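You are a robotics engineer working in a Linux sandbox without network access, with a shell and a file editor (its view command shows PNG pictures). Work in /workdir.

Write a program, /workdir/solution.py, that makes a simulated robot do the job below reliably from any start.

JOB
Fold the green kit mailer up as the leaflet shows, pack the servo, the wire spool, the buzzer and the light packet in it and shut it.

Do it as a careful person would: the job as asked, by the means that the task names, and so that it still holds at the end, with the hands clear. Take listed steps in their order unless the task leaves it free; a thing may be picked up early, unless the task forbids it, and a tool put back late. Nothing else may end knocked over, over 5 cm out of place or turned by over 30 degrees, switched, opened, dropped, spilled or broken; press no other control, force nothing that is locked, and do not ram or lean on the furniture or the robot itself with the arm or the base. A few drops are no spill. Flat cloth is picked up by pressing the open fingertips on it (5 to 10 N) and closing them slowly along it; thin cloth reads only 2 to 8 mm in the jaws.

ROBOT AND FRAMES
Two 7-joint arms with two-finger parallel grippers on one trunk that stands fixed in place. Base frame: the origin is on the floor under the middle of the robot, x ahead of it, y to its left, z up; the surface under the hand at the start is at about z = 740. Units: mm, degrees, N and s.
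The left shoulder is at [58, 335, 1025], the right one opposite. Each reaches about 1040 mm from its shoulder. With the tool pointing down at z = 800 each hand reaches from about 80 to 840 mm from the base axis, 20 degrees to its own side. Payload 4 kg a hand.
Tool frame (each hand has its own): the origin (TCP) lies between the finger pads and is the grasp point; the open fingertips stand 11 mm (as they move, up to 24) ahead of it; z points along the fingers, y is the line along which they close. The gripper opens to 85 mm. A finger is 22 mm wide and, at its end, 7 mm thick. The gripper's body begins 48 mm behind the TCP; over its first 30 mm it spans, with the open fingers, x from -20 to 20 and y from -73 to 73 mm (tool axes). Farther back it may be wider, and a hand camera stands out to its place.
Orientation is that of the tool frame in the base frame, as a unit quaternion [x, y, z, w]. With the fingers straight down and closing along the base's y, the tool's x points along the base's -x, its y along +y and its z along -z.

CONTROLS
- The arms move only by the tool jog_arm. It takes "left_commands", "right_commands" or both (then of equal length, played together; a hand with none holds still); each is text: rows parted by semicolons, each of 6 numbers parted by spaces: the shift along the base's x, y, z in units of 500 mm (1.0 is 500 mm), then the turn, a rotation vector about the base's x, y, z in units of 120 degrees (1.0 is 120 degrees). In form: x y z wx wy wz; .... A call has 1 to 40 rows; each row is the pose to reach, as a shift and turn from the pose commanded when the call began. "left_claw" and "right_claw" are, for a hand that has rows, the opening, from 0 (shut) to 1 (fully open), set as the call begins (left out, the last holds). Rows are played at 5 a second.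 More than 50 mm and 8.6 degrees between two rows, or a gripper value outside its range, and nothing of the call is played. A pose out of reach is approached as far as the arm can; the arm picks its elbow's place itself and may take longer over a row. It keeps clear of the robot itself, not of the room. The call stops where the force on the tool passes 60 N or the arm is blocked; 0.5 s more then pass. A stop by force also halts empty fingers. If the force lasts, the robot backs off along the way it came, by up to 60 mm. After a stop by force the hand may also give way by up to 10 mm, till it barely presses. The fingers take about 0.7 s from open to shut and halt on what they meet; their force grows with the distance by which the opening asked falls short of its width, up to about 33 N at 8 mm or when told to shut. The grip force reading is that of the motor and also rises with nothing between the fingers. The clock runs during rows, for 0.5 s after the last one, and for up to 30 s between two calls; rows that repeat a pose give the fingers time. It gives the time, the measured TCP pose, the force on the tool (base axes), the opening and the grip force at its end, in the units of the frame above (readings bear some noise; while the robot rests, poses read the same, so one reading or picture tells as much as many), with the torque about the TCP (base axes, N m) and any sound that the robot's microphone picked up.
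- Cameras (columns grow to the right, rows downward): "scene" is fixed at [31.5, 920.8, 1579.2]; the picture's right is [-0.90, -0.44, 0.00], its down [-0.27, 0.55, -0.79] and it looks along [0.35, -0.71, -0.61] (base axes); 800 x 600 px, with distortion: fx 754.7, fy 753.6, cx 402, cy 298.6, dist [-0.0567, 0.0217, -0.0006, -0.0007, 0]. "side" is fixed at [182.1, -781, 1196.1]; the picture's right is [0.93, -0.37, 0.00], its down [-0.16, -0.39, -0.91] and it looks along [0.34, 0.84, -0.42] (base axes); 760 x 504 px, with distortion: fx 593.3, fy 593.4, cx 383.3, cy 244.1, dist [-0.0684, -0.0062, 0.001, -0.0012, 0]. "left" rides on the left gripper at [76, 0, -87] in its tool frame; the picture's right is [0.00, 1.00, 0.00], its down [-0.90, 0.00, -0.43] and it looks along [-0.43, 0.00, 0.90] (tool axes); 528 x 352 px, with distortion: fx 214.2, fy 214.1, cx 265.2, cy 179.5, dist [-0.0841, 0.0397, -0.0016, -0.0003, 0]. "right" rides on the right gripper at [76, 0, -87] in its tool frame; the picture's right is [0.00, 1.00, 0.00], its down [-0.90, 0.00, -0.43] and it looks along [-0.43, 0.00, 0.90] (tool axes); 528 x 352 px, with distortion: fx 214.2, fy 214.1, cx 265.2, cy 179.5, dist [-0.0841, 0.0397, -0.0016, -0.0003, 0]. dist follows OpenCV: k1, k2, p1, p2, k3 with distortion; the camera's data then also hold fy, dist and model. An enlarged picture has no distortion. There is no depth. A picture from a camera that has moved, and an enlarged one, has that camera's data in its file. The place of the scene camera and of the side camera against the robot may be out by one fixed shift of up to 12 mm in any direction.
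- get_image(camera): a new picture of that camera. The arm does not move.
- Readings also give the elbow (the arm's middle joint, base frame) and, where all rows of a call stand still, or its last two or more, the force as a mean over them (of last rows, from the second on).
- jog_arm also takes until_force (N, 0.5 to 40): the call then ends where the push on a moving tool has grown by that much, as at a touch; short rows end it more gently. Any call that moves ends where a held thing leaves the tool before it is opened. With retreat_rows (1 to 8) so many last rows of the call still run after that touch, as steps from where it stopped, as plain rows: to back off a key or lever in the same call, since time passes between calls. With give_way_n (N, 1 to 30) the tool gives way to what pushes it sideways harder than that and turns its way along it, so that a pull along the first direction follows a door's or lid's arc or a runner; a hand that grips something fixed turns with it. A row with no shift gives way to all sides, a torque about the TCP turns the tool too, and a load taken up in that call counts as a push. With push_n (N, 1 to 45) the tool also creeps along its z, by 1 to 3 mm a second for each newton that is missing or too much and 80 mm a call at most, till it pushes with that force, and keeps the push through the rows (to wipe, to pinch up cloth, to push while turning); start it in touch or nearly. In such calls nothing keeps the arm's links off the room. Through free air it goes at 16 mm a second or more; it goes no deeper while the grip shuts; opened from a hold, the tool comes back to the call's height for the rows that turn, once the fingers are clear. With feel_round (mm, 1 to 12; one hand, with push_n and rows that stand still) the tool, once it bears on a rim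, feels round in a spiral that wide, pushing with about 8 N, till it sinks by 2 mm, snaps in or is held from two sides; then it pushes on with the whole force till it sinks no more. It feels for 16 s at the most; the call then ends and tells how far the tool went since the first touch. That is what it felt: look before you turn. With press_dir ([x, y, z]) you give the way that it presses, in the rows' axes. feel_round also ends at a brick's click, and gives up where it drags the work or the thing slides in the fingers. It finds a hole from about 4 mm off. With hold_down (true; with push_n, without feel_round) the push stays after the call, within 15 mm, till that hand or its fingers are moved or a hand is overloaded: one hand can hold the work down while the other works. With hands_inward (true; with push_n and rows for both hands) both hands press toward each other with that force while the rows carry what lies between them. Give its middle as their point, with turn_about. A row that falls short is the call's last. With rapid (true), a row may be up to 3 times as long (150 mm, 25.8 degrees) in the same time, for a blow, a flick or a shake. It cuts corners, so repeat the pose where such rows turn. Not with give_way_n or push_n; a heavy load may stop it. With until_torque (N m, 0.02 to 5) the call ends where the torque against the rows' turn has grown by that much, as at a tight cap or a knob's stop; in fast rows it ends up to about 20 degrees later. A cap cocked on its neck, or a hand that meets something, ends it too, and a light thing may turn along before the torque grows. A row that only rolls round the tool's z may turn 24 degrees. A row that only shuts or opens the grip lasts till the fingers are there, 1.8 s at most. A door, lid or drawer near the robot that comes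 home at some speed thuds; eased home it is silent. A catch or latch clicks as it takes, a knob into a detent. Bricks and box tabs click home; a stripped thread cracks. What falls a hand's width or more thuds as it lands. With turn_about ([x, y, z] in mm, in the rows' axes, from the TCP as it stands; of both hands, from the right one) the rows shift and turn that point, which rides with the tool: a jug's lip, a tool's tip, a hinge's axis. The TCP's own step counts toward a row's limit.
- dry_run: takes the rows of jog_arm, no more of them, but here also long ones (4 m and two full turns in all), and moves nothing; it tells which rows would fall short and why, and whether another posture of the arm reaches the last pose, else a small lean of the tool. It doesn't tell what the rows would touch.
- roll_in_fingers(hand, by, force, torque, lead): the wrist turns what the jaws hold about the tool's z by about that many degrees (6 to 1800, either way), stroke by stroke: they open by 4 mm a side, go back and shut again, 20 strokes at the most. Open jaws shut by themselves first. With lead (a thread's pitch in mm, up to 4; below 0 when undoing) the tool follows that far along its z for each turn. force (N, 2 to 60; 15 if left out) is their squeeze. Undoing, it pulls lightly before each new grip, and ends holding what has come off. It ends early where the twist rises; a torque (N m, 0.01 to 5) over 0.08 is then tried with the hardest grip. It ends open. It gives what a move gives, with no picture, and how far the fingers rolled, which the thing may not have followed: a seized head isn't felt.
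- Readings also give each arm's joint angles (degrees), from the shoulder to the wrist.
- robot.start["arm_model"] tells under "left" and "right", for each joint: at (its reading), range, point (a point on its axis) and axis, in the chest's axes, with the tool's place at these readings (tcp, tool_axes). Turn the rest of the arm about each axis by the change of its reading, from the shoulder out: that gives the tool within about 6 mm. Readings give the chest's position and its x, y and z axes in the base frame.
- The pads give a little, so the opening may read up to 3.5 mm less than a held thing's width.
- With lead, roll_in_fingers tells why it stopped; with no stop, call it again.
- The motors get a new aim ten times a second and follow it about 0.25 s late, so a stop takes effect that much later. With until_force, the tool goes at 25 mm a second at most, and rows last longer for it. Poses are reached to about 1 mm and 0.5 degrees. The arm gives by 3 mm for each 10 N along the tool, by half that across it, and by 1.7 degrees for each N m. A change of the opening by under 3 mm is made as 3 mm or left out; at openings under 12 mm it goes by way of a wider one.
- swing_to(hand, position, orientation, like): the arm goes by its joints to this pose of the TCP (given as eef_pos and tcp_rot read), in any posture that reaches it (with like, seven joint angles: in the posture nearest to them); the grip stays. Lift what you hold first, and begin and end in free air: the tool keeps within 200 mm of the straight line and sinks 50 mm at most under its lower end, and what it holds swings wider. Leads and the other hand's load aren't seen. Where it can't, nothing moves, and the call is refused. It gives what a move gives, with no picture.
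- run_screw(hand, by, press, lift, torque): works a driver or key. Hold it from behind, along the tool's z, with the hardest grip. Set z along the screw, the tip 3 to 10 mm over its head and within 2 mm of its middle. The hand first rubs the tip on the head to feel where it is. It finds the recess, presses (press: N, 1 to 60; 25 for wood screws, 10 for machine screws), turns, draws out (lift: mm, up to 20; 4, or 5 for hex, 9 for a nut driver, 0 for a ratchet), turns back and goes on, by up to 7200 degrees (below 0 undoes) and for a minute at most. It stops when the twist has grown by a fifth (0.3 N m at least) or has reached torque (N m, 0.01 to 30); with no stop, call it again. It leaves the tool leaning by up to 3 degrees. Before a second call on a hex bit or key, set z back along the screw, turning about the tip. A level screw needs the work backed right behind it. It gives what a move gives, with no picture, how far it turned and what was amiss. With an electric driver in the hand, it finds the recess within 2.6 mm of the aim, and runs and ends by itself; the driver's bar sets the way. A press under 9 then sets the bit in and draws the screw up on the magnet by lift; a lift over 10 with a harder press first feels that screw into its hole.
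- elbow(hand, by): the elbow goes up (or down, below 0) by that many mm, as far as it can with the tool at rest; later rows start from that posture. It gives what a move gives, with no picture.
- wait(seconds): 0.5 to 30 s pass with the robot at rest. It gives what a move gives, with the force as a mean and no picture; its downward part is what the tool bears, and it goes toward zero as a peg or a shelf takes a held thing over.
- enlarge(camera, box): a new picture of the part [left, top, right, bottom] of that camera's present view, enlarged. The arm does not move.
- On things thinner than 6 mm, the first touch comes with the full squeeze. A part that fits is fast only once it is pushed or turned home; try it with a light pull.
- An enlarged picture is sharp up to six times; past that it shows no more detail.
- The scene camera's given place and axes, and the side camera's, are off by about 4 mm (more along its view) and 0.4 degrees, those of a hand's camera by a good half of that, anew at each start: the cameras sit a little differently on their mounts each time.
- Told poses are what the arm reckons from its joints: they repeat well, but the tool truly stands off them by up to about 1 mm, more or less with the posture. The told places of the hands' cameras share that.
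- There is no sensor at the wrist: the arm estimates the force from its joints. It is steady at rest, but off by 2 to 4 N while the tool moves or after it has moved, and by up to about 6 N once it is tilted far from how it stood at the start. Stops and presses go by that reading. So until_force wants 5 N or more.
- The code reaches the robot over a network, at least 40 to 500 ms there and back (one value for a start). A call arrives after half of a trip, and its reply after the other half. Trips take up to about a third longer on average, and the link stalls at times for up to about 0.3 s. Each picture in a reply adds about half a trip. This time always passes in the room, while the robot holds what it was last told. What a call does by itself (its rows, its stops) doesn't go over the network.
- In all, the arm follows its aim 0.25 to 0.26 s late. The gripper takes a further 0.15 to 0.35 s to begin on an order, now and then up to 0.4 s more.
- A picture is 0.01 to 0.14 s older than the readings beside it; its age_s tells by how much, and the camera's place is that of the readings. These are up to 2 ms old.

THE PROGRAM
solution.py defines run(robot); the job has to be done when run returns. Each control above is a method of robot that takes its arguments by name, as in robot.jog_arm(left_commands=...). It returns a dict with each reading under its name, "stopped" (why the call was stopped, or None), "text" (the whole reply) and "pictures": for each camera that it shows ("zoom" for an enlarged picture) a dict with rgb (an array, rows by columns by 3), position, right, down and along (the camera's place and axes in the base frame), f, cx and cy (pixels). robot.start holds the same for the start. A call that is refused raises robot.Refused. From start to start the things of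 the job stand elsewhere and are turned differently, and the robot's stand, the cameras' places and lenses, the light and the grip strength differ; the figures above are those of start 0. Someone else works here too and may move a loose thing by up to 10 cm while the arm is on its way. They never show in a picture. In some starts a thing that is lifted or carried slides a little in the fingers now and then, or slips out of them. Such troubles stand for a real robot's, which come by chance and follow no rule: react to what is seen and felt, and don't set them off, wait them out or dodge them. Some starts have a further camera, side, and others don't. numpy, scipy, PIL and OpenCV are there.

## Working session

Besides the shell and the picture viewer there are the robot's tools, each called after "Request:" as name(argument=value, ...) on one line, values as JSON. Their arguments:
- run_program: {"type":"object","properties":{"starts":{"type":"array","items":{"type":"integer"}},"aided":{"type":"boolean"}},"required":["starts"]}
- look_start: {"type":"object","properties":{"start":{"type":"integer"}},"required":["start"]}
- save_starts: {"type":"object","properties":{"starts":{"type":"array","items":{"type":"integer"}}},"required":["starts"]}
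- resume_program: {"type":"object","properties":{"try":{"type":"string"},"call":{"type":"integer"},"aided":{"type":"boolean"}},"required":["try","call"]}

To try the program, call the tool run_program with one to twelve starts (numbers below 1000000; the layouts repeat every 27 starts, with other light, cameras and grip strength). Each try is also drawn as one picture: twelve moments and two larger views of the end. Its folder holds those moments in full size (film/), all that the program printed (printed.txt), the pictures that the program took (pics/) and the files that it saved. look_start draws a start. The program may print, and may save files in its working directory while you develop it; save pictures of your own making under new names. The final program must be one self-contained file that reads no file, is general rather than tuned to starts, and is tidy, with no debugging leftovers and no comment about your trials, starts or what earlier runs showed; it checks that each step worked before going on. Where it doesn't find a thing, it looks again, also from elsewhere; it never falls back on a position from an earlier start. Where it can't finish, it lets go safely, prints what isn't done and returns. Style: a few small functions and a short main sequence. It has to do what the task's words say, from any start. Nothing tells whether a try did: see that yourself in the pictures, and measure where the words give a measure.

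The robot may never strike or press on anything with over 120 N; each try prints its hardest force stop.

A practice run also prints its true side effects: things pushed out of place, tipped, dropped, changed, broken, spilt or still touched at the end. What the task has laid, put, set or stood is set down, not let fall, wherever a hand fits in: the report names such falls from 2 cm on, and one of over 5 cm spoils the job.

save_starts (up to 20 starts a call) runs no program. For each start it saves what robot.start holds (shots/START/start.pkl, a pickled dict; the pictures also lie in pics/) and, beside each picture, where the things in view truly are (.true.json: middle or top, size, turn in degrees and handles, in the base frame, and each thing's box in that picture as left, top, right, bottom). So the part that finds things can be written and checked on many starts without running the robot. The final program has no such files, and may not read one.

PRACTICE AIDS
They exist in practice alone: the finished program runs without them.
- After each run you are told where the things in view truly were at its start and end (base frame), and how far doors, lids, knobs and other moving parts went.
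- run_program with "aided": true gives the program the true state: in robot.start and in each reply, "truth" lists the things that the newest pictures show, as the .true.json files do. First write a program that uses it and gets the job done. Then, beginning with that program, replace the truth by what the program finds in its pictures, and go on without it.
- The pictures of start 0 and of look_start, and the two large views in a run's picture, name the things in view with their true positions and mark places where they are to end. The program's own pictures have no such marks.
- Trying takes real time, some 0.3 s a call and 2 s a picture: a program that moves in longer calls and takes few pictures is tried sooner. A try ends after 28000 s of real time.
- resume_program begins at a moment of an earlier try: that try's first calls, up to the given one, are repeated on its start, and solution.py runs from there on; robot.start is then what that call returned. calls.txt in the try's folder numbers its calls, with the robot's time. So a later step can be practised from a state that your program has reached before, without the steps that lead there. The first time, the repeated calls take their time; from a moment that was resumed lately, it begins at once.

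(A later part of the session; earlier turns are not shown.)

```bash
cd /workdir && ls && wc -l src/*.py && cat b.sh build.sh && cat src/a_motion.py
```

```text
b.sh
build.sh
cams7.py
ed.py
exp.py
fake.py
fake2.py
gshape.py
items.py
jl.py
last.sh
lg.sh
lib0.py
lib1.py
lib2.py
m2.py
mont.py
old
ortho.py
pics
runs
shots
solution.py
src
start0
steps.py
steps_a.py
steps_b.py
t1.py
t10.py
t2.py
t3.py
t4.py
t5.py
t6.py
t7.py
t8.py
t9.py
t_truth.py
tl.sh
vlib.py
x_first.py
  229 src/a_motion.py
   55 src/aided.py
  339 src/b_vision.py
  749 src/c_steps.py
   71 src/dev.py
 1443 total
cd /workdir; ./build.sh src/a_motion.py src/b_vision.py src/c_steps.py src/dev.py "$@"
cd /workdir; cat "$@" > solution.py; python3 -m pyflakes solution.py 2>/dev/null | head; python3 -c "import ast;ast.parse(open('solution.py').read())"; date
"""Fold the green kit mailer, pack the four parts and shut it.

Lengths are mm, angles degrees. The box frame has its origin on the table under the middle of the
mailer's floor, u towards the lid, v to the left and z up. Each hand works in its own mirror image
of that frame (w points to the hand's own side), so one routine serves both sides of the box.
"""
import re
from contextlib import suppress

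import cv2
import numpy as np
from scipy.spatial.transform import Rotation

TABLE = 740.0
TIP = 24.0          # shut fingertips, ahead of the TCP
WRIST = 333.0       # middle of the wrist, behind them
SHOULDER = np.array([58.0, 335.0, 1025.0])
CARD = 2.7          # thickness of the card
HINGE = 56.5        # front and back creases, from the middle of the floor
WALL = 63.5         # height of a wall
LID = 109.0         # depth of the lid
DOWN = Rotation.from_quat([0, 1, 0, 0])
ELBOW_OUT = [-20, 30, -50, 85, 24, 75, 146]     # posture that leaves the wrist room to turn inwards


class Failed(Exception):
    """A step could not be completed."""


def vec(*values):
    return np.array(values, float)


def sin(degrees):
    return np.sin(np.radians(degrees))


def cos(degrees):
    return np.cos(np.radians(degrees))


def about(axis, degrees):
    return Rotation.from_euler(axis, degrees, degrees=True)


AHEAD, OUT, UP = np.eye(3)
BENCH = vec(450, 0, 0)      # where both hands reach all round the box


# ---------------------------------------------------------------- moving the hands

def tool_axes(angles):
    """Tool x, y and z in a hand's frame for (yaw, lean to its own side, tilt away from the robot)."""
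    yaw, lean, tilt = angles
    return (about('zyx', [yaw, tilt, -lean]) * DOWN).as_matrix().T


def shortening(gap):
    """How far the fingertips draw back as the jaws open."""
    return 13 * (gap / 85) ** 2.3


def pad_at(point, angles, gap, side):
    """Hand pose that puts the inner tip edge of the finger on `side` at `point`."""
    _, y, z = tool_axes(angles)
    return np.r_[point - np.sign(y @ side) * y * gap / 2 + z * shortening(gap), angles]


def finger_balls(gap):
    """Balls that cover the fingers, each as (x, y, distance behind the shut tips, radius)."""
    def blend(back, near, far):
        return np.interp(back, (20, 86), (near, far))

    return [(0, side * blend(back, gap / 2 + 3, gap / 6 + 42), back + blend(back, shortening(gap), 0), blend(back, 15, 26))
            for side in (-1, 1) for back in range(12, 90, 8)]


WRIST_BALLS = [(80, 0, 111, 30), *[(0, 0, back, 50) for back in range(140, 380, 25)]]


class Hand:
    """One arm. Its pose is (u, w, z, yaw, lean, tilt) of the shut fingertips."""

    def __init__(self, rig, name):
        self.rig, self.name = rig, name
        self.side = 1 if name == 'left' else -1
        self.yaw, self.clicks = 0.0, 0
        self.aim = self.measured()

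    def reading(self, key):
        return self.rig.reply[self.name + '_' + key]

    def measured(self):
        return vec(*self.reading('eef_pos')), Rotation.from_quat(self.reading('tcp_rot'))

    def to_base(self, pose):
        turn = about('zyx', [self.side * pose[3], pose[5], -self.side * pose[4]])
        turn = self.rig.turn * turn * DOWN
        return self.rig.to_base(pose[:3] * [1, self.side, 1]) - turn.apply([0, 0, TIP]), turn

    def pose(self, actual=False):
        place, turn = self.measured() if actual else self.aim
        tip = self.rig.to_box(place + turn.apply([0, 0, TIP])) * [1, self.side, 1]
        yaw, tilt, lean = (self.rig.turn.inv() * turn * DOWN.inv()).as_euler('zyx', degrees=True)
        yaw = self.yaw + (self.side * yaw - self.yaw + 180) % 360 - 180
        return np.r_[tip, yaw, -self.side * lean, tilt]

    def give(self):
        """How far the arm is pushed off its aim."""
        return (self.pose(actual=True) - self.pose())[:3]

    def force(self):
        return np.linalg.norm(self.reading('force'))

    def gap(self):
        return self.reading('finger_gap')

    def reaches(self, pose):
        """Whether the wrist is at a comfortable distance from the shoulder in this pose."""
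        wrist = self.rig.to_base((pose[:3] - tool_axes(pose[3:])[2] * WRIST) * [1, self.side, 1])
        return 285 < np.linalg.norm(wrist - SHOULDER * [1, self.side, 1]) < 705

    def rows(self, way, step):
        """Cut waypoints into rows; a short waypoint keeps the angles that it leaves out."""
        rows, last = [], self.pose()
        for point in way:
            point = np.r_[point, last[len(point):]]
            change = point - last
            count = max(np.linalg.norm(change[:3]) / step, np.abs(change[3:]).sum() / 8.3, 1)
            count = int(np.ceil(count - 1e-6))
            rows += [last + change * k / count for k in range(1, count + 1)]
            last = point
        return rows

    def text(self, rows):
        place, turn = self.aim
        steps = [np.r_[(p - place) / 500, (t * turn.inv()).as_rotvec(degrees=True) / 120]
                 for p, t in map(self.to_base, rows)]
        return ';'.join(' '.join('%.5f' % x for x in row) for row in steps)

    def swing(self, like, to=None):
        """Take the posture nearest to these joint angles, with the tool where it is or at `to`."""
        place, turn = to or self.aim
        try:
            self.rig.reply = self.rig.robot.swing_to(
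                hand=self.name, position=list(place), orientation=list(turn.as_quat()), like=like)
        except self.rig.robot.Refused:
            return
        self.aim = self.measured()
        trace(self.rig, [self], None)  #dev

    def go(self, *way, gap=None, **options):
        return self.rig.go({self: way}, gap, **options)

    def angle(self, panel):
        """The fold of a panel on this hand's side of the mailer."""
        return self.rig.state[self.name + '_' + panel]

    def expect(self, loose=True, **angles):
        self.rig.expect(loose, **{self.name + '_' + panel: angle for panel, angle in angles.items()})


class Rig:
    """The robot, and what is known of the mailer."""

    def __init__(self, robot):
        self.robot, self.reply = robot, robot.start
        self.place = BENCH                  # x, y and yaw of the frame that the hands work in
        self.state = {**dict.fromkeys([*PANELS, *MOUNTS], 0.0), **dict(zip(PLACE, BENCH))}
        self.loose = set()                  # creases whose angle has to be read from the pictures
        self.parts, self.overview = kit(), []
        self.holder = None                  # the hand that is pinning the mailer down
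        self.hands = self.left, self.right = Hand(self, 'left'), Hand(self, 'right')

    @property
    def turn(self):
        return about('z', self.place[2])

    def to_base(self, point):
        return self.turn.apply(point) + [*self.place[:2], TABLE]

    def to_box(self, point):
        return self.turn.inv().apply(np.subtract(point, [*self.place[:2], TABLE]))

    def other(self, hand):
        return self.right if hand is self.left else self.left

    def expect(self, loose=True, **angles):
        """Note the angles at which creases should now rest."""
        self.state.update(angles)
        self.loose = self.loose | set(angles) if loose else self.loose - set(angles)

    def wait(self, seconds):
        self.reply = self.robot.wait(seconds=seconds)

    def go(self, ways, gap=None, step=35, fast=False, carrying=-np.inf):
        """Play each hand's waypoints together. Returns False once the jaws read less than `carrying`."""
        rows = {hand: hand.rows(way, 65 if fast else step) for hand, way in ways.items()}
        count = max(map(len, rows.values()))
        rows = {hand: r + r[-1:] * (count - len(r)) for hand, r in rows.items()}
        call = {hand.name + '_commands': hand.text(r[:40]) for hand, r in rows.items()}
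        if gap is not None:
            call.update({hand.name + '_claw': min(gap, 85) / 85 for hand in rows})
        self.reply = self.robot.jog_arm(**call, **({'rapid': True} if fast else {}))
        stopped, done = self.reply['stopped'], min(count, 40)
        if stopped:
            found = re.search(r'stopped in row (\d+)', self.reply['text'])
            done = int(found[1]) if found else done
        rest = {hand: r[min(done, count - 1):] for hand, r in rows.items()}
        for hand in self.hands:
            if hand in rows:
                hand.aim, hand.yaw = hand.to_base(rows[hand][done - 1]), rows[hand][done - 1][3]
                hand.clicks += self.reply['text'].count('click')
            elif stopped:       # a stop slackens the hand that holds the box, too
                rest[hand] = [hand.pose()]
            short = hand.name + ' hand out of reach' in self.reply['text']
            astray = fast and hand in rows and hand.force() < 6 and np.linalg.norm(hand.give()) > 4
            if stopped or short or astray:
                hand.aim = hand.measured()
        trace(self, rows, stopped)  #dev
        if stopped and 'left the tool' not in self.reply['text']:
            raise Failed('the hand was stopped: %s' % stopped)
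        if min(hand.gap() for hand in rows) < carrying:
            return False
        if stopped or done < count:
            return self.go(rest, None, step, fast, carrying)
        return True
```

```bash
cd /workdir && cat src/b_vision.py
```

```text
# ---------------------------------------------------------------- the mailer's shape

def cut_panels():
    """Each panel's parent, the middle of its crease, and its outline (u, v) in the flat blank."""
    def mirrored(*half):
        return [*half, *[(u, -v) for u, v in half[::-1]]]

    def across(*half):
        return [(u, v) for v, u in mirrored(*half)]

    ear = [(60, 95), (60, 143.5), (64, 147), (101.5, 147), (115.5, 122), (118, 95)]
    wing = [(123, 87), (124, 97), (135.5, 115.5), (154, 131), (168.5, 140), (204, 140), (222.5, 87)]
    panels = {
        'floor': (None, (1, 0), mirrored((-HINGE, 98.3), (HINGE, 98.3))),
        'front': ('floor', (-HINGE, 0), mirrored((-HINGE, 95), (-120, 95), (-120, 11), (-114, 9), (-109.5, 3))),
        'back': ('floor', (HINGE, 0), mirrored((HINGE, 95), (119.5, 95))),
        'lid': ('back', (119.5, 0), mirrored((119.5, 87), (229.2, 87))),
        'flap': ('lid', (229.2, 0), mirrored((229.2, 82), (263, 82), (274.5, 79), (282.5, 71), (285.3, 59.5))),
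    }
    for name, side in ('left_', 1), ('right_', -1):
        for part, parent, crease, outline in (
                ('front_ear', 'front', 95, [(-u, v) for u, v in ear]),
                ('back_ear', 'back', 95, ear),
                ('wing', 'lid', 87, wing),
                ('outer_wall', 'floor', 98.3, across((98.3, 58), (161.3, 58))),
                ('wall_top', name + 'outer_wall', 161.3, across((161.3, 54), (168.2, 54))),
                ('inner_wall', name + 'wall_top', 168.2, across((168.2, 54), (228.5, 50.5)))):
            panels[name + part] = parent, (0, side * crease), [(u, side * v) for u, v in outline]
    return panels


PANELS = cut_panels()
PLACE = 'x', 'y', 'yaw'
MOUNTS = [(name, k) for name in ('left', 'right') for k in range(6)]     # shift and turn of each hand's camera


def folded(state):
    """The turn and shift that take each panel from the flat blank to its place in the base frame."""
    def rotation(axis, degrees):
        return cv2.Rodrigues(axis * np.radians(degrees))[0]

    frames = {'floor': (rotation(UP, state['yaw']), vec(state['x'], state['y'], TABLE))}
    for name, (parent, (u, v), _) in PANELS.items():
        if parent:
            crease, bend = vec(u, v, CARD / 2), rotation(np.sign(vec(v, -u, 0)), state[name])
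            turn, shift = frames[parent]
            frames[name] = turn @ bend, shift + turn @ (crease - bend @ crease)
    return frames


def corners(state):
    """Each panel's outline in the base frame, on its outer and on its inner face."""
    return {name: np.array([[(u, v, z) for u, v in PANELS[name][2]] for z in (0, CARD)]) @ turn.T + shift
            for name, (turn, shift) in folded(state).items()}


# ---------------------------------------------------------------- pictures

class View:
    """An undistorted picture from a hand's camera, sorted into card, background and robot."""

    def __init__(self, rig, name, picture):
        self.name, self.origin = name, vec(*picture['position'])
        self.axes = np.array([picture['right'], picture['down'], picture['along']])
        self.lens = np.array([[picture['f'], 0, picture['cx']], [0, picture['fy'], picture['cy']], [0, 0, 1]])
        self.rgb = cv2.undistort(picture['rgb'], self.lens, vec(*picture['dist'])).astype(np.float32)
        red, green, blue = self.channels = cv2.GaussianBlur(self.rgb, (0, 0), 0.7).transpose(2, 0, 1)
        self.white = np.percentile(green, 90)
        self.robot = self.covered(rig) & (np.ptp(self.channels, axis=0) < 0.15 * self.white)
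        self.robot |= cv2.dilate(np.pad(self.rgb[1:-1, 1:-1].max(2) == 0, 1, constant_values=1) * 1.0, None) > 0
        self.card = (green > 1.2 * np.maximum(red, blue) + 3) & ~self.robot
        self.ground = ~self.card & ~self.robot & (blue > 0.3 * self.white) & (blue > 0.55 * red)

    def project(self, points, state):
        """Pixels of points in the base frame, with the camera's mounting error taken from `state`."""
        error = vec(*[state[self.name, k] for k in range(6)])
        axes = cv2.Rodrigues(np.radians(error[3:]))[0] @ self.axes
        seen = ((points - self.origin) @ axes.T + error[:3]) @ self.lens.T
        return seen[..., :2] / np.maximum(seen[..., 2:], 20)

    def covered(self, rig):
        """Where the fingers and the other arm may show."""
        mask = np.zeros(self.rgb.shape[:2], np.uint8)
        for hand in rig.hands:
            place, turn = hand.measured()
            for x, y, back, radius in finger_balls(hand.gap()) + WRIST_BALLS * (hand.name != self.name):
                centre = place + turn.apply([x, y, TIP - back])
                depth = (centre - self.origin) @ self.axes[2]
                if depth > radius * 1.5:
                    pixel = self.project(centre, rig.state).astype(int)
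                    cv2.circle(mask, pixel.tolist(), int(self.lens[0, 0] * radius / depth) + 3, 1, -1)
        return mask > 0

    def draw(self, state, scale=1):
        """The mailer's silhouette as this camera would see it."""
        mask = np.zeros([int(size * scale) for size in self.card.shape], np.uint8)
        for faces in corners(state).values():
            faces = ((self.project(faces, state) + 0.5) * scale - 0.5) * 16
            rims = np.stack([*faces, *np.roll(faces[::-1], 1, 1)], 1) if scale > 1 else []
            for polygon in (*faces, *rims):
                cv2.fillPoly(mask, [polygon.round().astype(np.int32)], 1, shift=4)
        return mask > 0

    def agreement(self, state):
        """Pixels of the silhouette that show card, less those that show background."""
        mask = self.draw(state)
        return np.count_nonzero(mask & self.card) - np.count_nonzero(mask & self.ground)

    def edges(self, state, reach):
        """Match the silhouette's edge to the picture's, within `reach` pixels.

        Returns which of the `edge_points` were matched, their outward normals, the pixels found, and how many
        points were in sight.
        """
        ends = self.project(edge_points(state), state)
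        pixels, normals = ends[:, 0], (ends[:, 1] - ends[:, 0]) @ [[0, 1], [-1, 0]]
        normals /= np.linalg.norm(normals, axis=1, keepdims=True) + 1e-9
        mask = self.draw(state, 4)
        normals[sample(mask, (pixels + normals + 0.5) * 4 - 0.5) > 0.5] *= -1
        beyond = sample(mask, (pixels[:, None] + normals[:, None] * vec(0.4, 1.5, 3, -1)[:, None] + 0.5) * 4 - 0.5)
        which = np.flatnonzero((beyond[:, :3].max(1) < 0.5) & (beyond[:, 3] > 0.5)
                               & (sample(self.robot, pixels + normals * 2) < 0.5))
        if not len(which):
            return which, normals[which], pixels[which], 0
        pixels, normals, steps = pixels[which], normals[which], np.arange(-reach, reach + 0.1, 0.25)

        def profile(image, shift):
            return sample(image, pixels[:, None] + normals[:, None] * (steps + shift)[:, None])

        blue = self.rgb[..., 2]
        rise = (profile(blue, 1) + profile(blue, 0.5) - profile(blue, -0.5) - profile(blue, -1)) / self.white
        rise *= (np.maximum(profile(self.card, -2), profile(self.card, -4)) > 0.5) & (profile(self.ground, 2) > 0.5)
        best = np.argmax(rise * (1 - 0.3 * abs(steps) / reach * (reach > 3)), 1)
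        good = (rise[np.arange(len(best)), best] > 0.12) & (abs(steps[best]) < reach)
        return which[good], normals[good], (pixels + normals * steps[best, None])[good], len(which)

    def plan(self, image, state, centre, radius, z):
        """`image` as seen from above on the level z, one pixel a millimetre; x grows with the column."""
        grid = np.dstack(np.meshgrid(*[np.arange(-half, half + 1) for half in np.broadcast_to(radius, 2)])) + centre[:2]
        return sample(image, self.project(np.dstack([grid, np.full(grid.shape[:2], TABLE + z)]), state))


def sample(image, pixels):
    grid = pixels.astype(np.float32).reshape(len(pixels), -1, 2)
    values = cv2.remap(image.astype(np.float32), grid, None, cv2.INTER_LINEAR, borderMode=cv2.BORDER_REPLICATE)
    return values.reshape(pixels.shape[:-1] + image.shape[2:])


def flat_edge_points():
    points = {}
    for name, (_, _, outline) in PANELS.items():
        points[name] = np.array([
            [np.r_[a + (b - a) * part, z] for part in (middle, middle + 0.01)]
            for a, b in zip(np.array(outline), np.roll(outline, 1, 0)) for z in (0, CARD)
            for count in [np.ceil(np.linalg.norm(b - a) / 6)] for middle in (np.arange(count) + 0.5) / count])
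    return points


EDGES = flat_edge_points()


def edge_points(state):
    """Points all along the panels' edges in the base frame, each with a neighbour that gives the edge's way."""
    return np.concatenate([EDGES[name] @ turn.T + shift for name, (turn, shift) in folded(state).items()])


# ---------------------------------------------------------------- fitting the mailer to pictures

def search(views, state, keys, steps):
    """Coarse fit: vary one number at a time for the best cover of the green in the views."""
    start = state
    for step in steps:
        for key in keys:
            def merit(trial):
                return sum(view.agreement(trial) for view in views) - 1.5 * abs(trial[key] - start[key])

            state = max(({**state, key: state[key] + k * step} for k in range(-4, 5)), key=merit)
    return state


def refine(views, state, spread):
    """Fine fit of the numbers named in `spread`, each expected within that much of its present value.

    Returns the new state, and the share of its outline that the views bear out.
    """
    keys, prior = list(spread), 1 / vec(*spread.values()) ** 2
    start = vec(*[state[key] for key in keys])
    values = start.copy()
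    for reach in 12, 8, 6, 4, 3, 2, 2:
        state = {**state, **dict(zip(keys, values))}
        matches = [view.edges(state, reach) for view in views]

        def misses(trial):
            points = edge_points(trial)[:, 0]
            return np.concatenate([((view.project(points[which], trial) - found) * normals).sum(1)
                                   for view, (which, normals, found, _) in zip(views, matches)])

        miss = misses(state)
        slopes = np.array([(misses({**state, key: state[key] + 0.05}) - miss) / 0.05 for key in keys])
        change = np.zeros(len(keys))
        for _ in range(5):
            weighted = slopes / (1 + ((miss + change @ slopes) / (reach / 4)) ** 2)
            change = np.linalg.solve(weighted @ slopes.T + np.diag(prior), prior * (start - values) - weighted @ miss)
        values += change
    return {**state, **dict(zip(keys, values))}, np.sum(abs(miss) < 1.2) / max(60, sum(m[3] for m in matches))


# ---------------------------------------------------------------- finding the parts

class Part:
    """A thing to pack. It is gripped across its length and ends at `target` (u, v) with that length along v.

    colour(r, g, b) is high on it; pattern(x, y) tells where its top has that colour, `sides` how much its sides have.
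    """

    def __init__(self, name, size, target, tilt, colour, pattern, sides):
        self.name, self.target, self.tilt = name, target, tilt
        self.colour, self.pattern, self.sides = colour, pattern, sides
        self.length, self.width, self.height = size
        self.round = self.length == self.width
        self.place, self.yaw = None, 0


def servo_pattern(x, y):
    body, ears = (abs(x) < 20) & (abs(y + 3.5) < 18), (abs(x) < 27) & (abs(y - 5.5) < 1.5)
    return (body | ears) & ~((abs(x) < 15) & (abs(y + 10.5) < 8))


def blackness(*channels):
    _, middle, strongest = np.sort(channels, 0)
    return -np.minimum(0.8, np.maximum(strongest, 4 * (strongest / (middle + 0.01) - 1.1)))


def kit():
    """The parts, in the order of packing; the tilt keeps the hand clear of the raised lid."""
    return [
        Part('servo', (54, 43, 19), (27, -31), -17, lambda r, g, b: b - np.maximum(r, g), servo_pattern, 0.8),
        Part('wire spool', (48, 48, 20), (26, 29), -17, lambda r, g, b: np.maximum(0, r - g - abs(g - b)),
             lambda x, y: np.hypot(x, y) < 22.5, 0.1),
        Part('buzzer', (42, 42, 17), (-25, 37), -4, blackness, lambda x, y: np.hypot(x, y) < 21, 1),
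        Part('light packet', (70, 45, 18), (-25, -27), -4, lambda r, g, b: np.minimum(r, g) - b,
             lambda x, y: (abs(x) < 35) & (abs(y) < 22.5), 0.7),
    ]


def hull(points, size):
    return cv2.fillPoly(np.zeros(size, np.float32), [cv2.convexHull(points.round().astype(np.int32))], 1)


def match(part, patch, slant):
    """Best likeness (0 to 1) of the part to a patch in which its foot shows shifted by `slant`, with offset and yaw."""
    y, x = np.mgrid[-48:49, -48:49]
    best = 0, vec(0, 0), 0
    for yaw in range(0, 1 if part.round else 360, 3):
        top = part.pattern(x * cos(yaw) + y * sin(yaw), y * cos(yaw) - x * sin(yaw))
        points = np.argwhere(top)[:, ::-1]
        whole = hull(np.r_[points, points + slant], top.shape)
        model = cv2.GaussianBlur(top + part.sides * (whole - hull(points, top.shape)), (0, 0), 1.5)
        window = cv2.dilate(whole, np.ones((13, 13)))
        likeness = 2 * cv2.matchTemplate(patch, model, cv2.TM_CCORR)
        likeness /= (model ** 2).sum() + cv2.matchTemplate(patch ** 2, window, cv2.TM_CCORR)
        _, peak, _, at = cv2.minMaxLoc(likeness)
        if peak > best[0]:
            best = peak, vec(*at) - len(likeness) // 2, yaw
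    return best


def sightings(view, state, part, centre, radius):
    """Patches of the part's colour and shape round `centre`, each as (likeness, place, yaw of its length)."""
    colour, z = part.colour(*view.channels / view.white), part.height
    colour[view.robot] = np.median(colour)
    above = view.plan(colour, state, centre, radius, z)
    disc = cv2.getStructuringElement(cv2.MORPH_ELLIPSE, (11, 11))      # closes the lettering
    blobs = cv2.GaussianBlur(above, (0, 0), 10) - cv2.GaussianBlur(above, (0, 0), 30)
    for spot in np.argwhere((blobs > 0.06) & (blobs == cv2.dilate(blobs, np.ones((41, 41)))))[:, ::-1]:
        middle = spot + centre[:2] - radius
        patch = cv2.morphologyEx(view.plan(colour, state, middle, 66, z), cv2.MORPH_CLOSE, disc)
        low, high = np.median(patch), np.percentile(patch[46:-46, 46:-46], 75)
        if high - low > 0.15:
            slant = (view.origin[:2] - middle) * part.height / (view.origin[2] - TABLE)
            likeness, offset, yaw = match(part, np.clip((patch - low) / (high - low), 0, 1).astype(np.float32), slant)
            yield likeness, vec(*(middle + offset), TABLE), yaw


# ---------------------------------------------------------------- looking

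def look(hand):
    rig = hand.rig
    reply = rig.robot.get_image(camera=hand.name)
    keep(rig, hand.name, reply)  #dev
    return View(rig, hand.name, reply['pictures'][hand.name])


def fit(rig, views, mounts=(), least=0.4):
    """Bring the mailer's place and folds, and any camera `mounts`, into line with the views."""
    loose = [panel for panel in PANELS if panel in rig.loose]
    spread = {'x': 8, 'y': 8, 'yaw': 3, **dict.fromkeys(loose, 4), **{key: 3 if key[1] < 3 else 0.4 for key in mounts}}

    def searched(state, keys, steps):
        return refine(views, search(views, state, keys, steps), spread)

    best = refine(views, rig.state, spread)
    best = max(best, searched(best[0], loose, (20, 8, 4)), key=lambda found: found[1])
    for turn in 0, -30, 30:
        if best[1] < 0.6:
            moved, _ = searched({**rig.state, 'yaw': rig.state['yaw'] + turn}, PLACE, (24, 12, 6, 3))
            best = max(best, searched(moved, loose, (20, 8, 4)), key=lambda found: found[1])
    compare(rig, *best)  #dev
    if best[1] < least:
        raise Failed('the mailer is not seen')
    rig.state = best[0]


def see(*hands):
    """Look at the mailer, and work in its frame as it now lies."""
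    rig = hands[0].rig
    fit(rig, [look(hand) for hand in hands])
    rig.place = vec(*[rig.state[key] for key in PLACE])


def spot(rig, views, part, centre, radius, trust=0.06):
    """Look for a part within `radius` of `centre`; where it was expected, its likeness may fall short by `trust`."""
    def merit(seen):
        return seen[0] + trust * (part.place is not None and np.linalg.norm(seen[1] - part.place) < 15)

    found = [seen for view in views for seen in sightings(view, rig.state, part, centre, radius)]
    compare_part(part, *max(found, key=merit, default=(0, None, None)))  #dev
    found = [seen for seen in found if merit(seen) > 0.9]
    if found:
        _, part.place, part.yaw = max(found, key=merit)
    return bool(found)


def table_edge(rig, views):
    """How far out the table begins: at the last step in brightness that runs right across the views."""
    strips = [view.plan(view.channels[2] / view.white, rig.state, vec(250, view.origin[1]), (130, 220), 0)
              for view in views]
    steps = abs(np.diff(cv2.GaussianBlur(np.percentile(np.vstack(strips), 85, 0), (0, 0), 2).ravel()))
    return 118 + max(np.flatnonzero(steps > 0.4 * steps.max() + 0.005), default=0)
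```

```bash
cd /workdir && sed -n 1,400p src/c_steps.py
```

```text
# ---------------------------------------------------------------- common moves

PARK = vec(-10, 255, 160)                   # beside the box, clear of the raised lid
VIEW = np.r_[PARK, 0, 35, 0]                # there, with the camera on the box
VIEW_POSTURE = [-58, 54, -80, 116, 30, 50, 146]


def travel(hand, pose, gap=None, height=150):
    """Rise, cross over and stop above `pose`."""
    now = hand.pose()
    pose = np.r_[pose, now[len(pose):]]
    over = np.r_[pose[:2], max(height, pose[2]), pose[3:]]
    start = vec(*now[:2], max(over[2], now[2]))
    hand.go(start, start, over, over, pose, gap=gap, fast=True)


def park(*hands, angles=VIEW[3:], gap=None):
    """Go out to the side, and undo any drift of the elbow there."""
    def way(now):
        return vec(now[0], max(PARK[1], now[1]), max(now[2], 60)), PARK, np.r_[PARK, angles]

    hands[0].rig.go({hand: way(hand.pose()) for hand in hands}, gap, fast=True)
    for hand in hands:
        if angles[0] == 0 and abs(hand.reading('joint angles')[2] - VIEW_POSTURE[2]) > 15:
            hand.swing(VIEW_POSTURE)


def withdraw(hand, distance):
    """Waypoints that draw the hand back along its fingers."""
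    now = hand.pose(actual=True)
    along = tool_axes(now[3:])[2]
    return now[:3] - along * 6, now[:3] - along * distance


def let_go(rig):
    """Take the holding hand away, tilted clear of the lid."""
    hand, rig.holder = rig.holder, None
    if hand:
        now = hand.pose(actual=True)
        along = tool_axes(now[3:])[2]
        hand.go(now[:3] - along * 6, *[now - np.r_[along * far + AHEAD * 12, 0, 0, 6] for far in (60, 105)])
        park(hand)


def retreat(rig):
    """Let go of everything and get both hands clear."""
    rig.holder = None
    for hand in sorted(rig.hands, key=Hand.force):
        for _ in range(3):
            hand.aim = hand.measured()
            now = hand.pose()
            with suppress(Failed, rig.robot.Refused):
                if now[1] < 250 or now[2] < 150:
                    hand.go(now, now, now, gap=hand.gap() + 14)
                    hand.go(*withdraw(hand, 110))
                park(hand)
                break


def press(hand, pose, depth, gap, height=150, swerve=0):
    """Come in along the fingers until they touch at `pose`, then bear down by `depth`.

    Until it is low, the hand stays `swerve` degrees nearer to the robot, away from the lid.
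    """
    along = tool_axes(pose[3:])[2]

    def back(distance):
        return np.r_[pose[:3] - along * distance, pose[3:]] - swerve * distance / 70 * vec(2, 0, 0, 0, 0, 1)

    travel(hand, back(70), gap, height)
    if pose[3] <= 180 and hand.reading('joint angles')[2] > -10:
        hand.swing([10, 45, -45, 100, 30, 50, 115 - pose[3]])
    down = np.r_[(along * [0.55, 0.55, 0] - UP) * depth, 0, 0, 0]
    hand.go(back(12), back(2), pose + down / 2, pose + down, pose + down)
    if hand.force() < depth:
        raise Failed('the %s hand found nothing to hold down' % hand.name)


def hold(hand, u, w, angles, gap, depth, height=150, swerve=0):
    """Pin flat card to the table with the fingertips."""
    x, y, z = tool_axes(angles)
    lift = CARD + abs(x[2]) * 11 + abs(y[2]) * (5 + gap / 2)
    press(hand, np.r_[vec(u, w, lift) + z * shortening(gap), angles], depth, gap, height, swerve)


def see_held(hand):
    """Look at the mailer once the other hand has it, which is only right if the mailer has stayed put."""
    before = hand.rig.place
    see(hand)
    if np.linalg.norm(hand.rig.place - before) > 15:
        raise Failed('the mailer has moved')


def insist(hand, tries):
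    """Make up for the arm's give, so that the finger really gets to where it was sent."""
    goal = hand.pose()[:3]
    for _ in range(tries):
        missing = goal - hand.pose(actual=True)[:3]
        if np.linalg.norm(missing) < 2 or hand.force() > 32:
            return
        further = hand.pose()[:3] + 0.8 * missing
        hand.go(further, further, step=4)


def lies_at(rig, x):
    return np.all(abs(rig.place - [x, 0, 0]) < [9, 20, 4])


def slide(rig, x, u, w):
    """Slide the mailer to x, square before the robot, with a fingertip of each hand on its flat sides."""
    hands = rig.hands
    above = vec(u, w, max(hand.pose()[2] for hand in hands), 0, 0, 12)
    rig.go({hand: (above, above, vec(u, w, 30), vec(u, w, 30)) for hand in hands}, gap=0, fast=True)
    rig.go({hand: [vec(u, w, z) for z in (14, 6, -2, -2)] for hand in hands})
    shift, turn = rig.to_box(vec(x, 0, TABLE)) * 1.18, -rig.place[2] * 1.18     # the fingers creep on the card
    parts = np.linspace(0, 1, int(max(abs(turn) / 2, np.linalg.norm(shift) / 9)) + 2)[1:]

    def finger(hand, part):
        turned = turn * part ** 1.5
        point = shift * part + about('z', turned).apply([u, w * hand.side, -2])
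        return np.r_[point * [1, hand.side, 1], hand.side * turned]

    rig.go({hand: [finger(hand, part) for part in (*parts, 1)] for hand in hands})
    rig.go({hand: (finger(hand, 1)[:3] + UP * 10, finger(hand, 1)[:3] + UP * 74) for hand in hands})
    rig.place = vec(x, 0, 0)
    rig.state.update(zip(PLACE, rig.place))
    park(*hands)
    see(*hands)
    return lies_at(rig, x)


def pry(hand, edge, top, rest, preload=9, height=70):
    """Lift a flat panel by its cut edge with one finger pad, so that it stays a little off the table.

    edge(angle, out, up) is the hand's pose at the edge. Returns the table's height as the finger felt it.
    """
    for _ in range(4):
        travel(hand, edge(0, 9, 25), 85, height)
        hand.go(*[edge(0, 9, z) for z in (10, 3, -2, -2)])
        level = hand.pose(actual=True)[2] - edge(0, 0, 0)[2] - 0.5
        hand.go(edge(0, 4, level - 1.5), edge(0, -preload, level - 1.5), edge(0, -preload, level - 4.5),
                edge(0, -preload, level - 4.5), step=4)
        hand.go(*[edge(angle, -preload, level) for angle in np.linspace(0, top, 9)])
        note(hand.rig, 'pried')  #dev
        if np.linalg.norm(hand.give()[:2]) > 1.7:
            back = [edge(angle, -preload, level) for angle in np.linspace(top, rest, 5)[1:]]
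            hand.go(*back, edge(rest, 0, level), edge(rest, 10, level))
            return level
        hand.go(edge(top, 5, 15))
        preload += 1
    raise Failed('a panel could not be lifted off the table')


# ---------------------------------------------------------------- front and back walls

def past_upright(angle):
    """Where a fingertip, level with the hinge's axis at 0, bears on a wall that is bent past upright."""
    reach = np.interp(angle, (90, 125, 158), (51, 56, 48))
    return HINGE + reach * cos(angle) + CARD / 2 * sin(angle) + 11, reach * sin(angle) - CARD / 2 * cos(angle)


def overbend(hand, on_wall):
    """Bend a wall far enough that it springs back to upright."""
    hand.go(*[on_wall(angle) for angle in (90, 100, 110, 120, 130, 137, 143, 149, 153, 153)])
    insist(hand, 3)
    note(hand.rig, 'overbent')  #dev
    hand.rig.wait(5)
    hand.go(*[on_wall(angle) for angle in (145, 130, 115, 100, 90, 80)])


def raise_front(rig):
    holder, hand, w = rig.left, rig.right, 25
    hold(holder, 14, 15, (180, 0, 25), 85, 17)
    see_held(hand)
    rig.expect(front=rig.state['front'])

    def edge(angle, out, up):
        point = vec(-HINGE - (WALL + out) * cos(angle), w, (WALL + out) * sin(angle) + up)
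        return pad_at(point, (90, 0, -2.5), 85, -AHEAD)

    def under(angle):
        reach = WALL - np.interp(angle, (20, 45), (6, 3))
        return vec(-HINGE - reach * cos(angle) - 12.4, w, max(3, WALL * sin(angle) - 12))

    def on_wall(angle):
        u, z = past_upright(angle)
        return vec(-u, w, z)

    if rig.state['front'] < 12:
        hand.go(vec(-80, 200, 130, 90, 0, 0), fast=True)
        pry(hand, edge, 35, 12)
        hand.go(edge(12, 10, 40), vec(-142, w, 45, 0, 0, -8), gap=0)
    else:
        hand.go(vec(-142, 200, 130, 0, 0, -8), vec(-142, w, 100), vec(-142, w, 45), gap=0)
    hand.go(vec(-140, w, 3), *[under(angle) for angle in (13, 20, 28, 36, 45, 55, 65, 77, 90)], step=12)
    overbend(hand, on_wall)
    hand.go(vec(-95, w, 55), vec(-95, w, 100), vec(-70, 200, 130))
    park(hand)
    holder.go(*withdraw(holder, 130))
    rig.expect(front=90, left_front_ear=-27, right_front_ear=-27)
    see(hand)
    return rig.state['front'] > 70


def lift_lid(rig):
    """Raise the back wall by the lid's wing, with the wing's far edge between the open fingers."""
    holder, hand = rig.left, rig.right
    hold(holder, -8, -15, (0, 0, -12), 85, 16, height=125)
    see_held(hand)
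    rig.expect(back=rig.state['back'], lid=rig.state['lid'])

    def wing(angle, out, up, deep=0, sag=None):
        slope = angle + (np.interp(angle, (0, 30, 90, 130), (0, 13, 13, 5)) if sag is None else sag)
        u, z = HINGE + WALL * cos(angle) + 92.5 * cos(slope), WALL * sin(angle) + 92.5 * sin(slope) + up
        deep = deep and np.interp(angle, (9, 40, 90, 125), (deep, 20, 20, 55))
        yaw = np.interp(angle, (0, 35, 80), (110, 106, 90))
        if slope < 90:
            point = vec(u, 114, z - deep) + vec(sin(yaw), -cos(yaw), 0) * out
        else:
            point = vec(u - deep * cos(slope), np.interp(angle, (90, 125), (114, 104)), z - deep * sin(slope))
        return pad_at(point, (yaw, np.interp(angle, (40, 80), (0.9, 15)), 2.4), 85, AHEAD)

    def fork(angle, sag=None, out=None):
        return wing(angle, np.interp(angle, (25, 55), (-4, 0)) if out is None else out, level, 15, sag)

    hand.go(vec(120, 230, 130, 110, 0, 0), fast=True)
    level = pry(hand, wing, 35, 9, preload=6, height=100)
    hand.go(fork(9, 0, 8), fork(9, 0, 1), fork(9, 0), fork(9, 0),
            *[fork(angle, min(13, (angle - 9) * 0.8)) for angle in range(12, 41, 4)],
            *[fork(angle) for angle in range(45, 71, 5)])
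    note(rig, '70')  #dev
    lowered = [fork(60, 10), fork(50, 6), fork(42, 3), fork(34, 0)]
    hand.go(*lowered, fork(34, 0, 5))
    holder.go(*withdraw(holder, 90), vec(-30, 100, 100), vec(-20, 203, 100, 0, 0, 0))
    hold(holder, 0, 203, (270, 8, 0), 60, 16, height=100)
    note(rig, 'switched')  #dev
    hand.go(*lowered[::-1], *[fork(angle) for angle in (70, 78, 86, 94, 102, 110, 118, 126, 133, 133)])
    note(rig, '133')  #dev
    hand.go(*[fork(angle) for angle in (120, 108, 96, 84, 72, 62)], wing(62, 0, 50), vec(150, 230, 200))


def raise_back(rig):
    holder, hand = rig.left, rig.right
    if rig.state['back'] < 40:
        lift_lid(rig)
        park(hand, gap=0)
        rig.expect(back=58, lid=-8, flap=0, left_back_ear=-15, right_back_ear=-15)
    else:
        park(*rig.hands, gap=0)
        hold(holder, 0, 203, (270, 8, 0), 60, 16, height=100)
    see(hand)
    if rig.state['back'] < 40:
        raise Failed('the back wall does not stay up')

    def on_wall(angle):
        u, z = past_upright(angle)
        return vec(u, 30, z, 180, 0, np.interp(angle, (95, 135), (24, 8)))

    hand.go(vec(165, 240, 130, 180, 0, 24), fast=True)
    hand.go(vec(165, 30, 55), vec(130, 30, 50), vec(100, 30, 50), on_wall(80))
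    overbend(hand, on_wall)
    hand.go(vec(110, 30, 55), vec(120, 260, 80))
    holder.go(*withdraw(holder, 110))
    park(*rig.hands)
    rig.expect(back=91, lid=0, left_back_ear=-35, right_back_ear=-35)
    see(*rig.hands)
    return rig.state['back'] > 72


def centre(rig):
    """Bring the mailer out to where the hands reach its sides."""
    return lies_at(rig, BENCH[0]) or slide(rig, BENCH[0], -12, 195)


# ---------------------------------------------------------------- ears and side walls

def work_side(hand):
    """See to it that the other hand holds the floor down, and look at the mailer."""
    rig, other = hand.rig, hand.rig.other(hand)
    if rig.holder is not other:
        let_go(rig)
        see(*rig.hands)
        park(other, angles=(270, 12, -6), gap=0)
        hold(other, -9, 50, (270, 12, 0), 0, 14, height=100, swerve=6)
        rig.holder = other
        see_held(hand)


def sweep(hand, hinge, end, start, top, dwell):
    """Push a panel that swings on an upright crease from `start` to `top` degrees with a leaning finger."""
    def finger(angle, out=0):
        along, normal = vec(-end * sin(angle), cos(angle), 0), vec(end * cos(angle), sin(angle), 0)
        standoff = CARD / 2 + out + abs(normal[0]) * 11 + abs(normal[1]) * 4.2
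        tilt = np.interp(angle, (90, 150), (0, -8)) if hinge[2] > WALL else 0
        return np.r_[hinge + along * np.interp(angle, (45, 100), (41, 36)) + normal * standoff, 0, 56, tilt]

    first = finger(start, 8)
    behind = first + [end * 28, 25, 10, 0, 0, 0]
    clear = behind + [0, 60, 50, 0, 0, 0]
    hand.go(vec(hand.pose()[0], *clear[1:]), clear, gap=0, fast=True)
    hand.go(behind, first, *[finger(angle) for angle in np.arange(start, top, 12)], finger(top))
    note(hand.rig, 'swept')  #dev
    hand.rig.wait(dwell)
    away = finger(60)[:3] + [0, 75, 50]
    hand.go(*[finger(angle) for angle in np.arange(top - 15, 60, -15)], finger(60), away)


def fold_ears(hand):
    work_side(hand)
    for end, ear in (-1, 'front_ear'), (1, 'back_ear'):
        if hand.angle(ear) < 50:
            sweep(hand, vec(end * 58.5, 95, 21), end, -42, 147, 3)
    park(hand)
    hand.expect(front_ear=83, back_ear=83)
    see(hand)
    return min(hand.angle('front_ear'), hand.angle('back_ear')) > 50


def raise_side(hand):
    """Pry the inner wall off the table, get a finger under it and swing the side up."""
    work_side(hand)
    hand.expect(outer_wall=hand.angle('outer_wall'), inner_wall=hand.angle('inner_wall'))

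    def edge(angle, out, up):
        return pad_at(vec(0, 165 + (WALL + out) * cos(angle), (WALL + out) * sin(angle) + up), (0, 2.5, 0), 85, OUT)

    def under(w, z, tilt=0):
        return pad_at(vec(0, w, z), (0, 45, tilt), 85, OUT)

    def arc(angle):
        reach = np.interp(angle, (60, 112), (109, 104))
        return under(98.5 + reach * cos(angle), 1.4 + reach * sin(angle), np.interp(angle, (30, 70), (0, -8)))

    if hand.angle('outer_wall') < 8:
        pry(hand, edge, 42, 15, preload=7, height=100)
        hand.go(edge(15, 14, 10))
    hand.go(under(245, 25), under(240, 7), under(226, 7), under(217, 7), under(208, 8), gap=85)
    hand.go(*[arc(angle) for angle in (*range(8, 49, 6), *range(49, 113, 7))])
    note(hand.rig, 'side')  #dev
    hand.go(*[arc(angle) for angle in range(105, 41, -9)], under(215, 110), under(235, 120))
    park(hand)
    hand.expect(outer_wall=43, wall_top=12, inner_wall=9)
    see(hand)
    return hand.angle('outer_wall') > 25


def roll(hand):
    """Curl the inner wall over with the inner finger, squeeze it upright and drag it down till its tabs click."""
    def over(w, z):
        return pad_at(vec(0, w, z), (0, 45, -8), 62, -OUT)

    def astride(z, lean, gap, tilt=-8):
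        return pad_at(vec(0, 100.5, z), (0, lean, tilt), gap, OUT)

    hand.go(over(200, 130), over(200, 110), over(190, 88), gap=62)
    hand.go(over(150, 90), over(130, 98), over(110, 103), over(88, 104), over(68, 99), astride(47, 45, 62), step=12)
    for z, lean, gap in (44, 37, 57), (41.6, 28, 52), (38, 18, 47), (35, 8, 42), (30, 2, 36), (26, 0, 30), (26, 0, 22):
        hand.go(astride(z, lean, gap), astride(z, lean, gap), gap=gap)
    hand.go(*[astride(26, 0, 10)] * 5, gap=0)
    note(hand.rig, 'squeezed')  #dev
    hand.go(astride(11, 0, 10), step=3)
    for _ in range(4):
        if hand.clicks < 2:
            hand.go(*[astride(10, 0, 10, tilt) for tilt in (-11, -14, -11, -8, -5, -2, -5, -8)])
            note(hand.rig, 'dragged')  #dev
    hand.go(hand.pose(actual=True)[:3], step=5)
    hand.go(*[hand.pose()] * 4, gap=35)
    hand.go(*withdraw(hand, 80))


def roll_side(hand):
    """Roll the inner wall in and press the side home from above."""
    work_side(hand)
    if hand.clicks < 2:
        roll(hand)
    travel(hand, vec(0, 94, 90, 0, 0, -8), 0, 95)
    hand.go(vec(0, 94, 72), *[vec(0, 94, 57)] * 3, step=4)
    note(hand.rig, 'topped')  #dev
    hand.go(vec(0, 94, 110))
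    park(hand)
    hand.expect(outer_wall=90, wall_top=90, inner_wall=90)
    see(hand)
    locked = hand.clicks > 0 and hand.angle('outer_wall') > 78
    if locked:
        hand.expect(False, outer_wall=90, wall_top=90, inner_wall=90, front_ear=90, back_ear=90)
    return locked


# ---------------------------------------------------------------- the parts

LOOK_IN = vec(-45, 70, 110, 90, 12, 0)      # the camera is over the open box
OBSTACLES = (vec(-60, -101, 0), vec(60, 101, 67)), (vec(45, -141, 66), vec(70, 141, 232))   # box and lid


def survey(rig):
    """Look the whole table over from above with both hands."""
    def way(hand, tilt):
        return vec(*hand.pose()[:2], 330), *[vec(10, 220, 330, 0, 0, tilt)] * 2

    rig.overview = []
```

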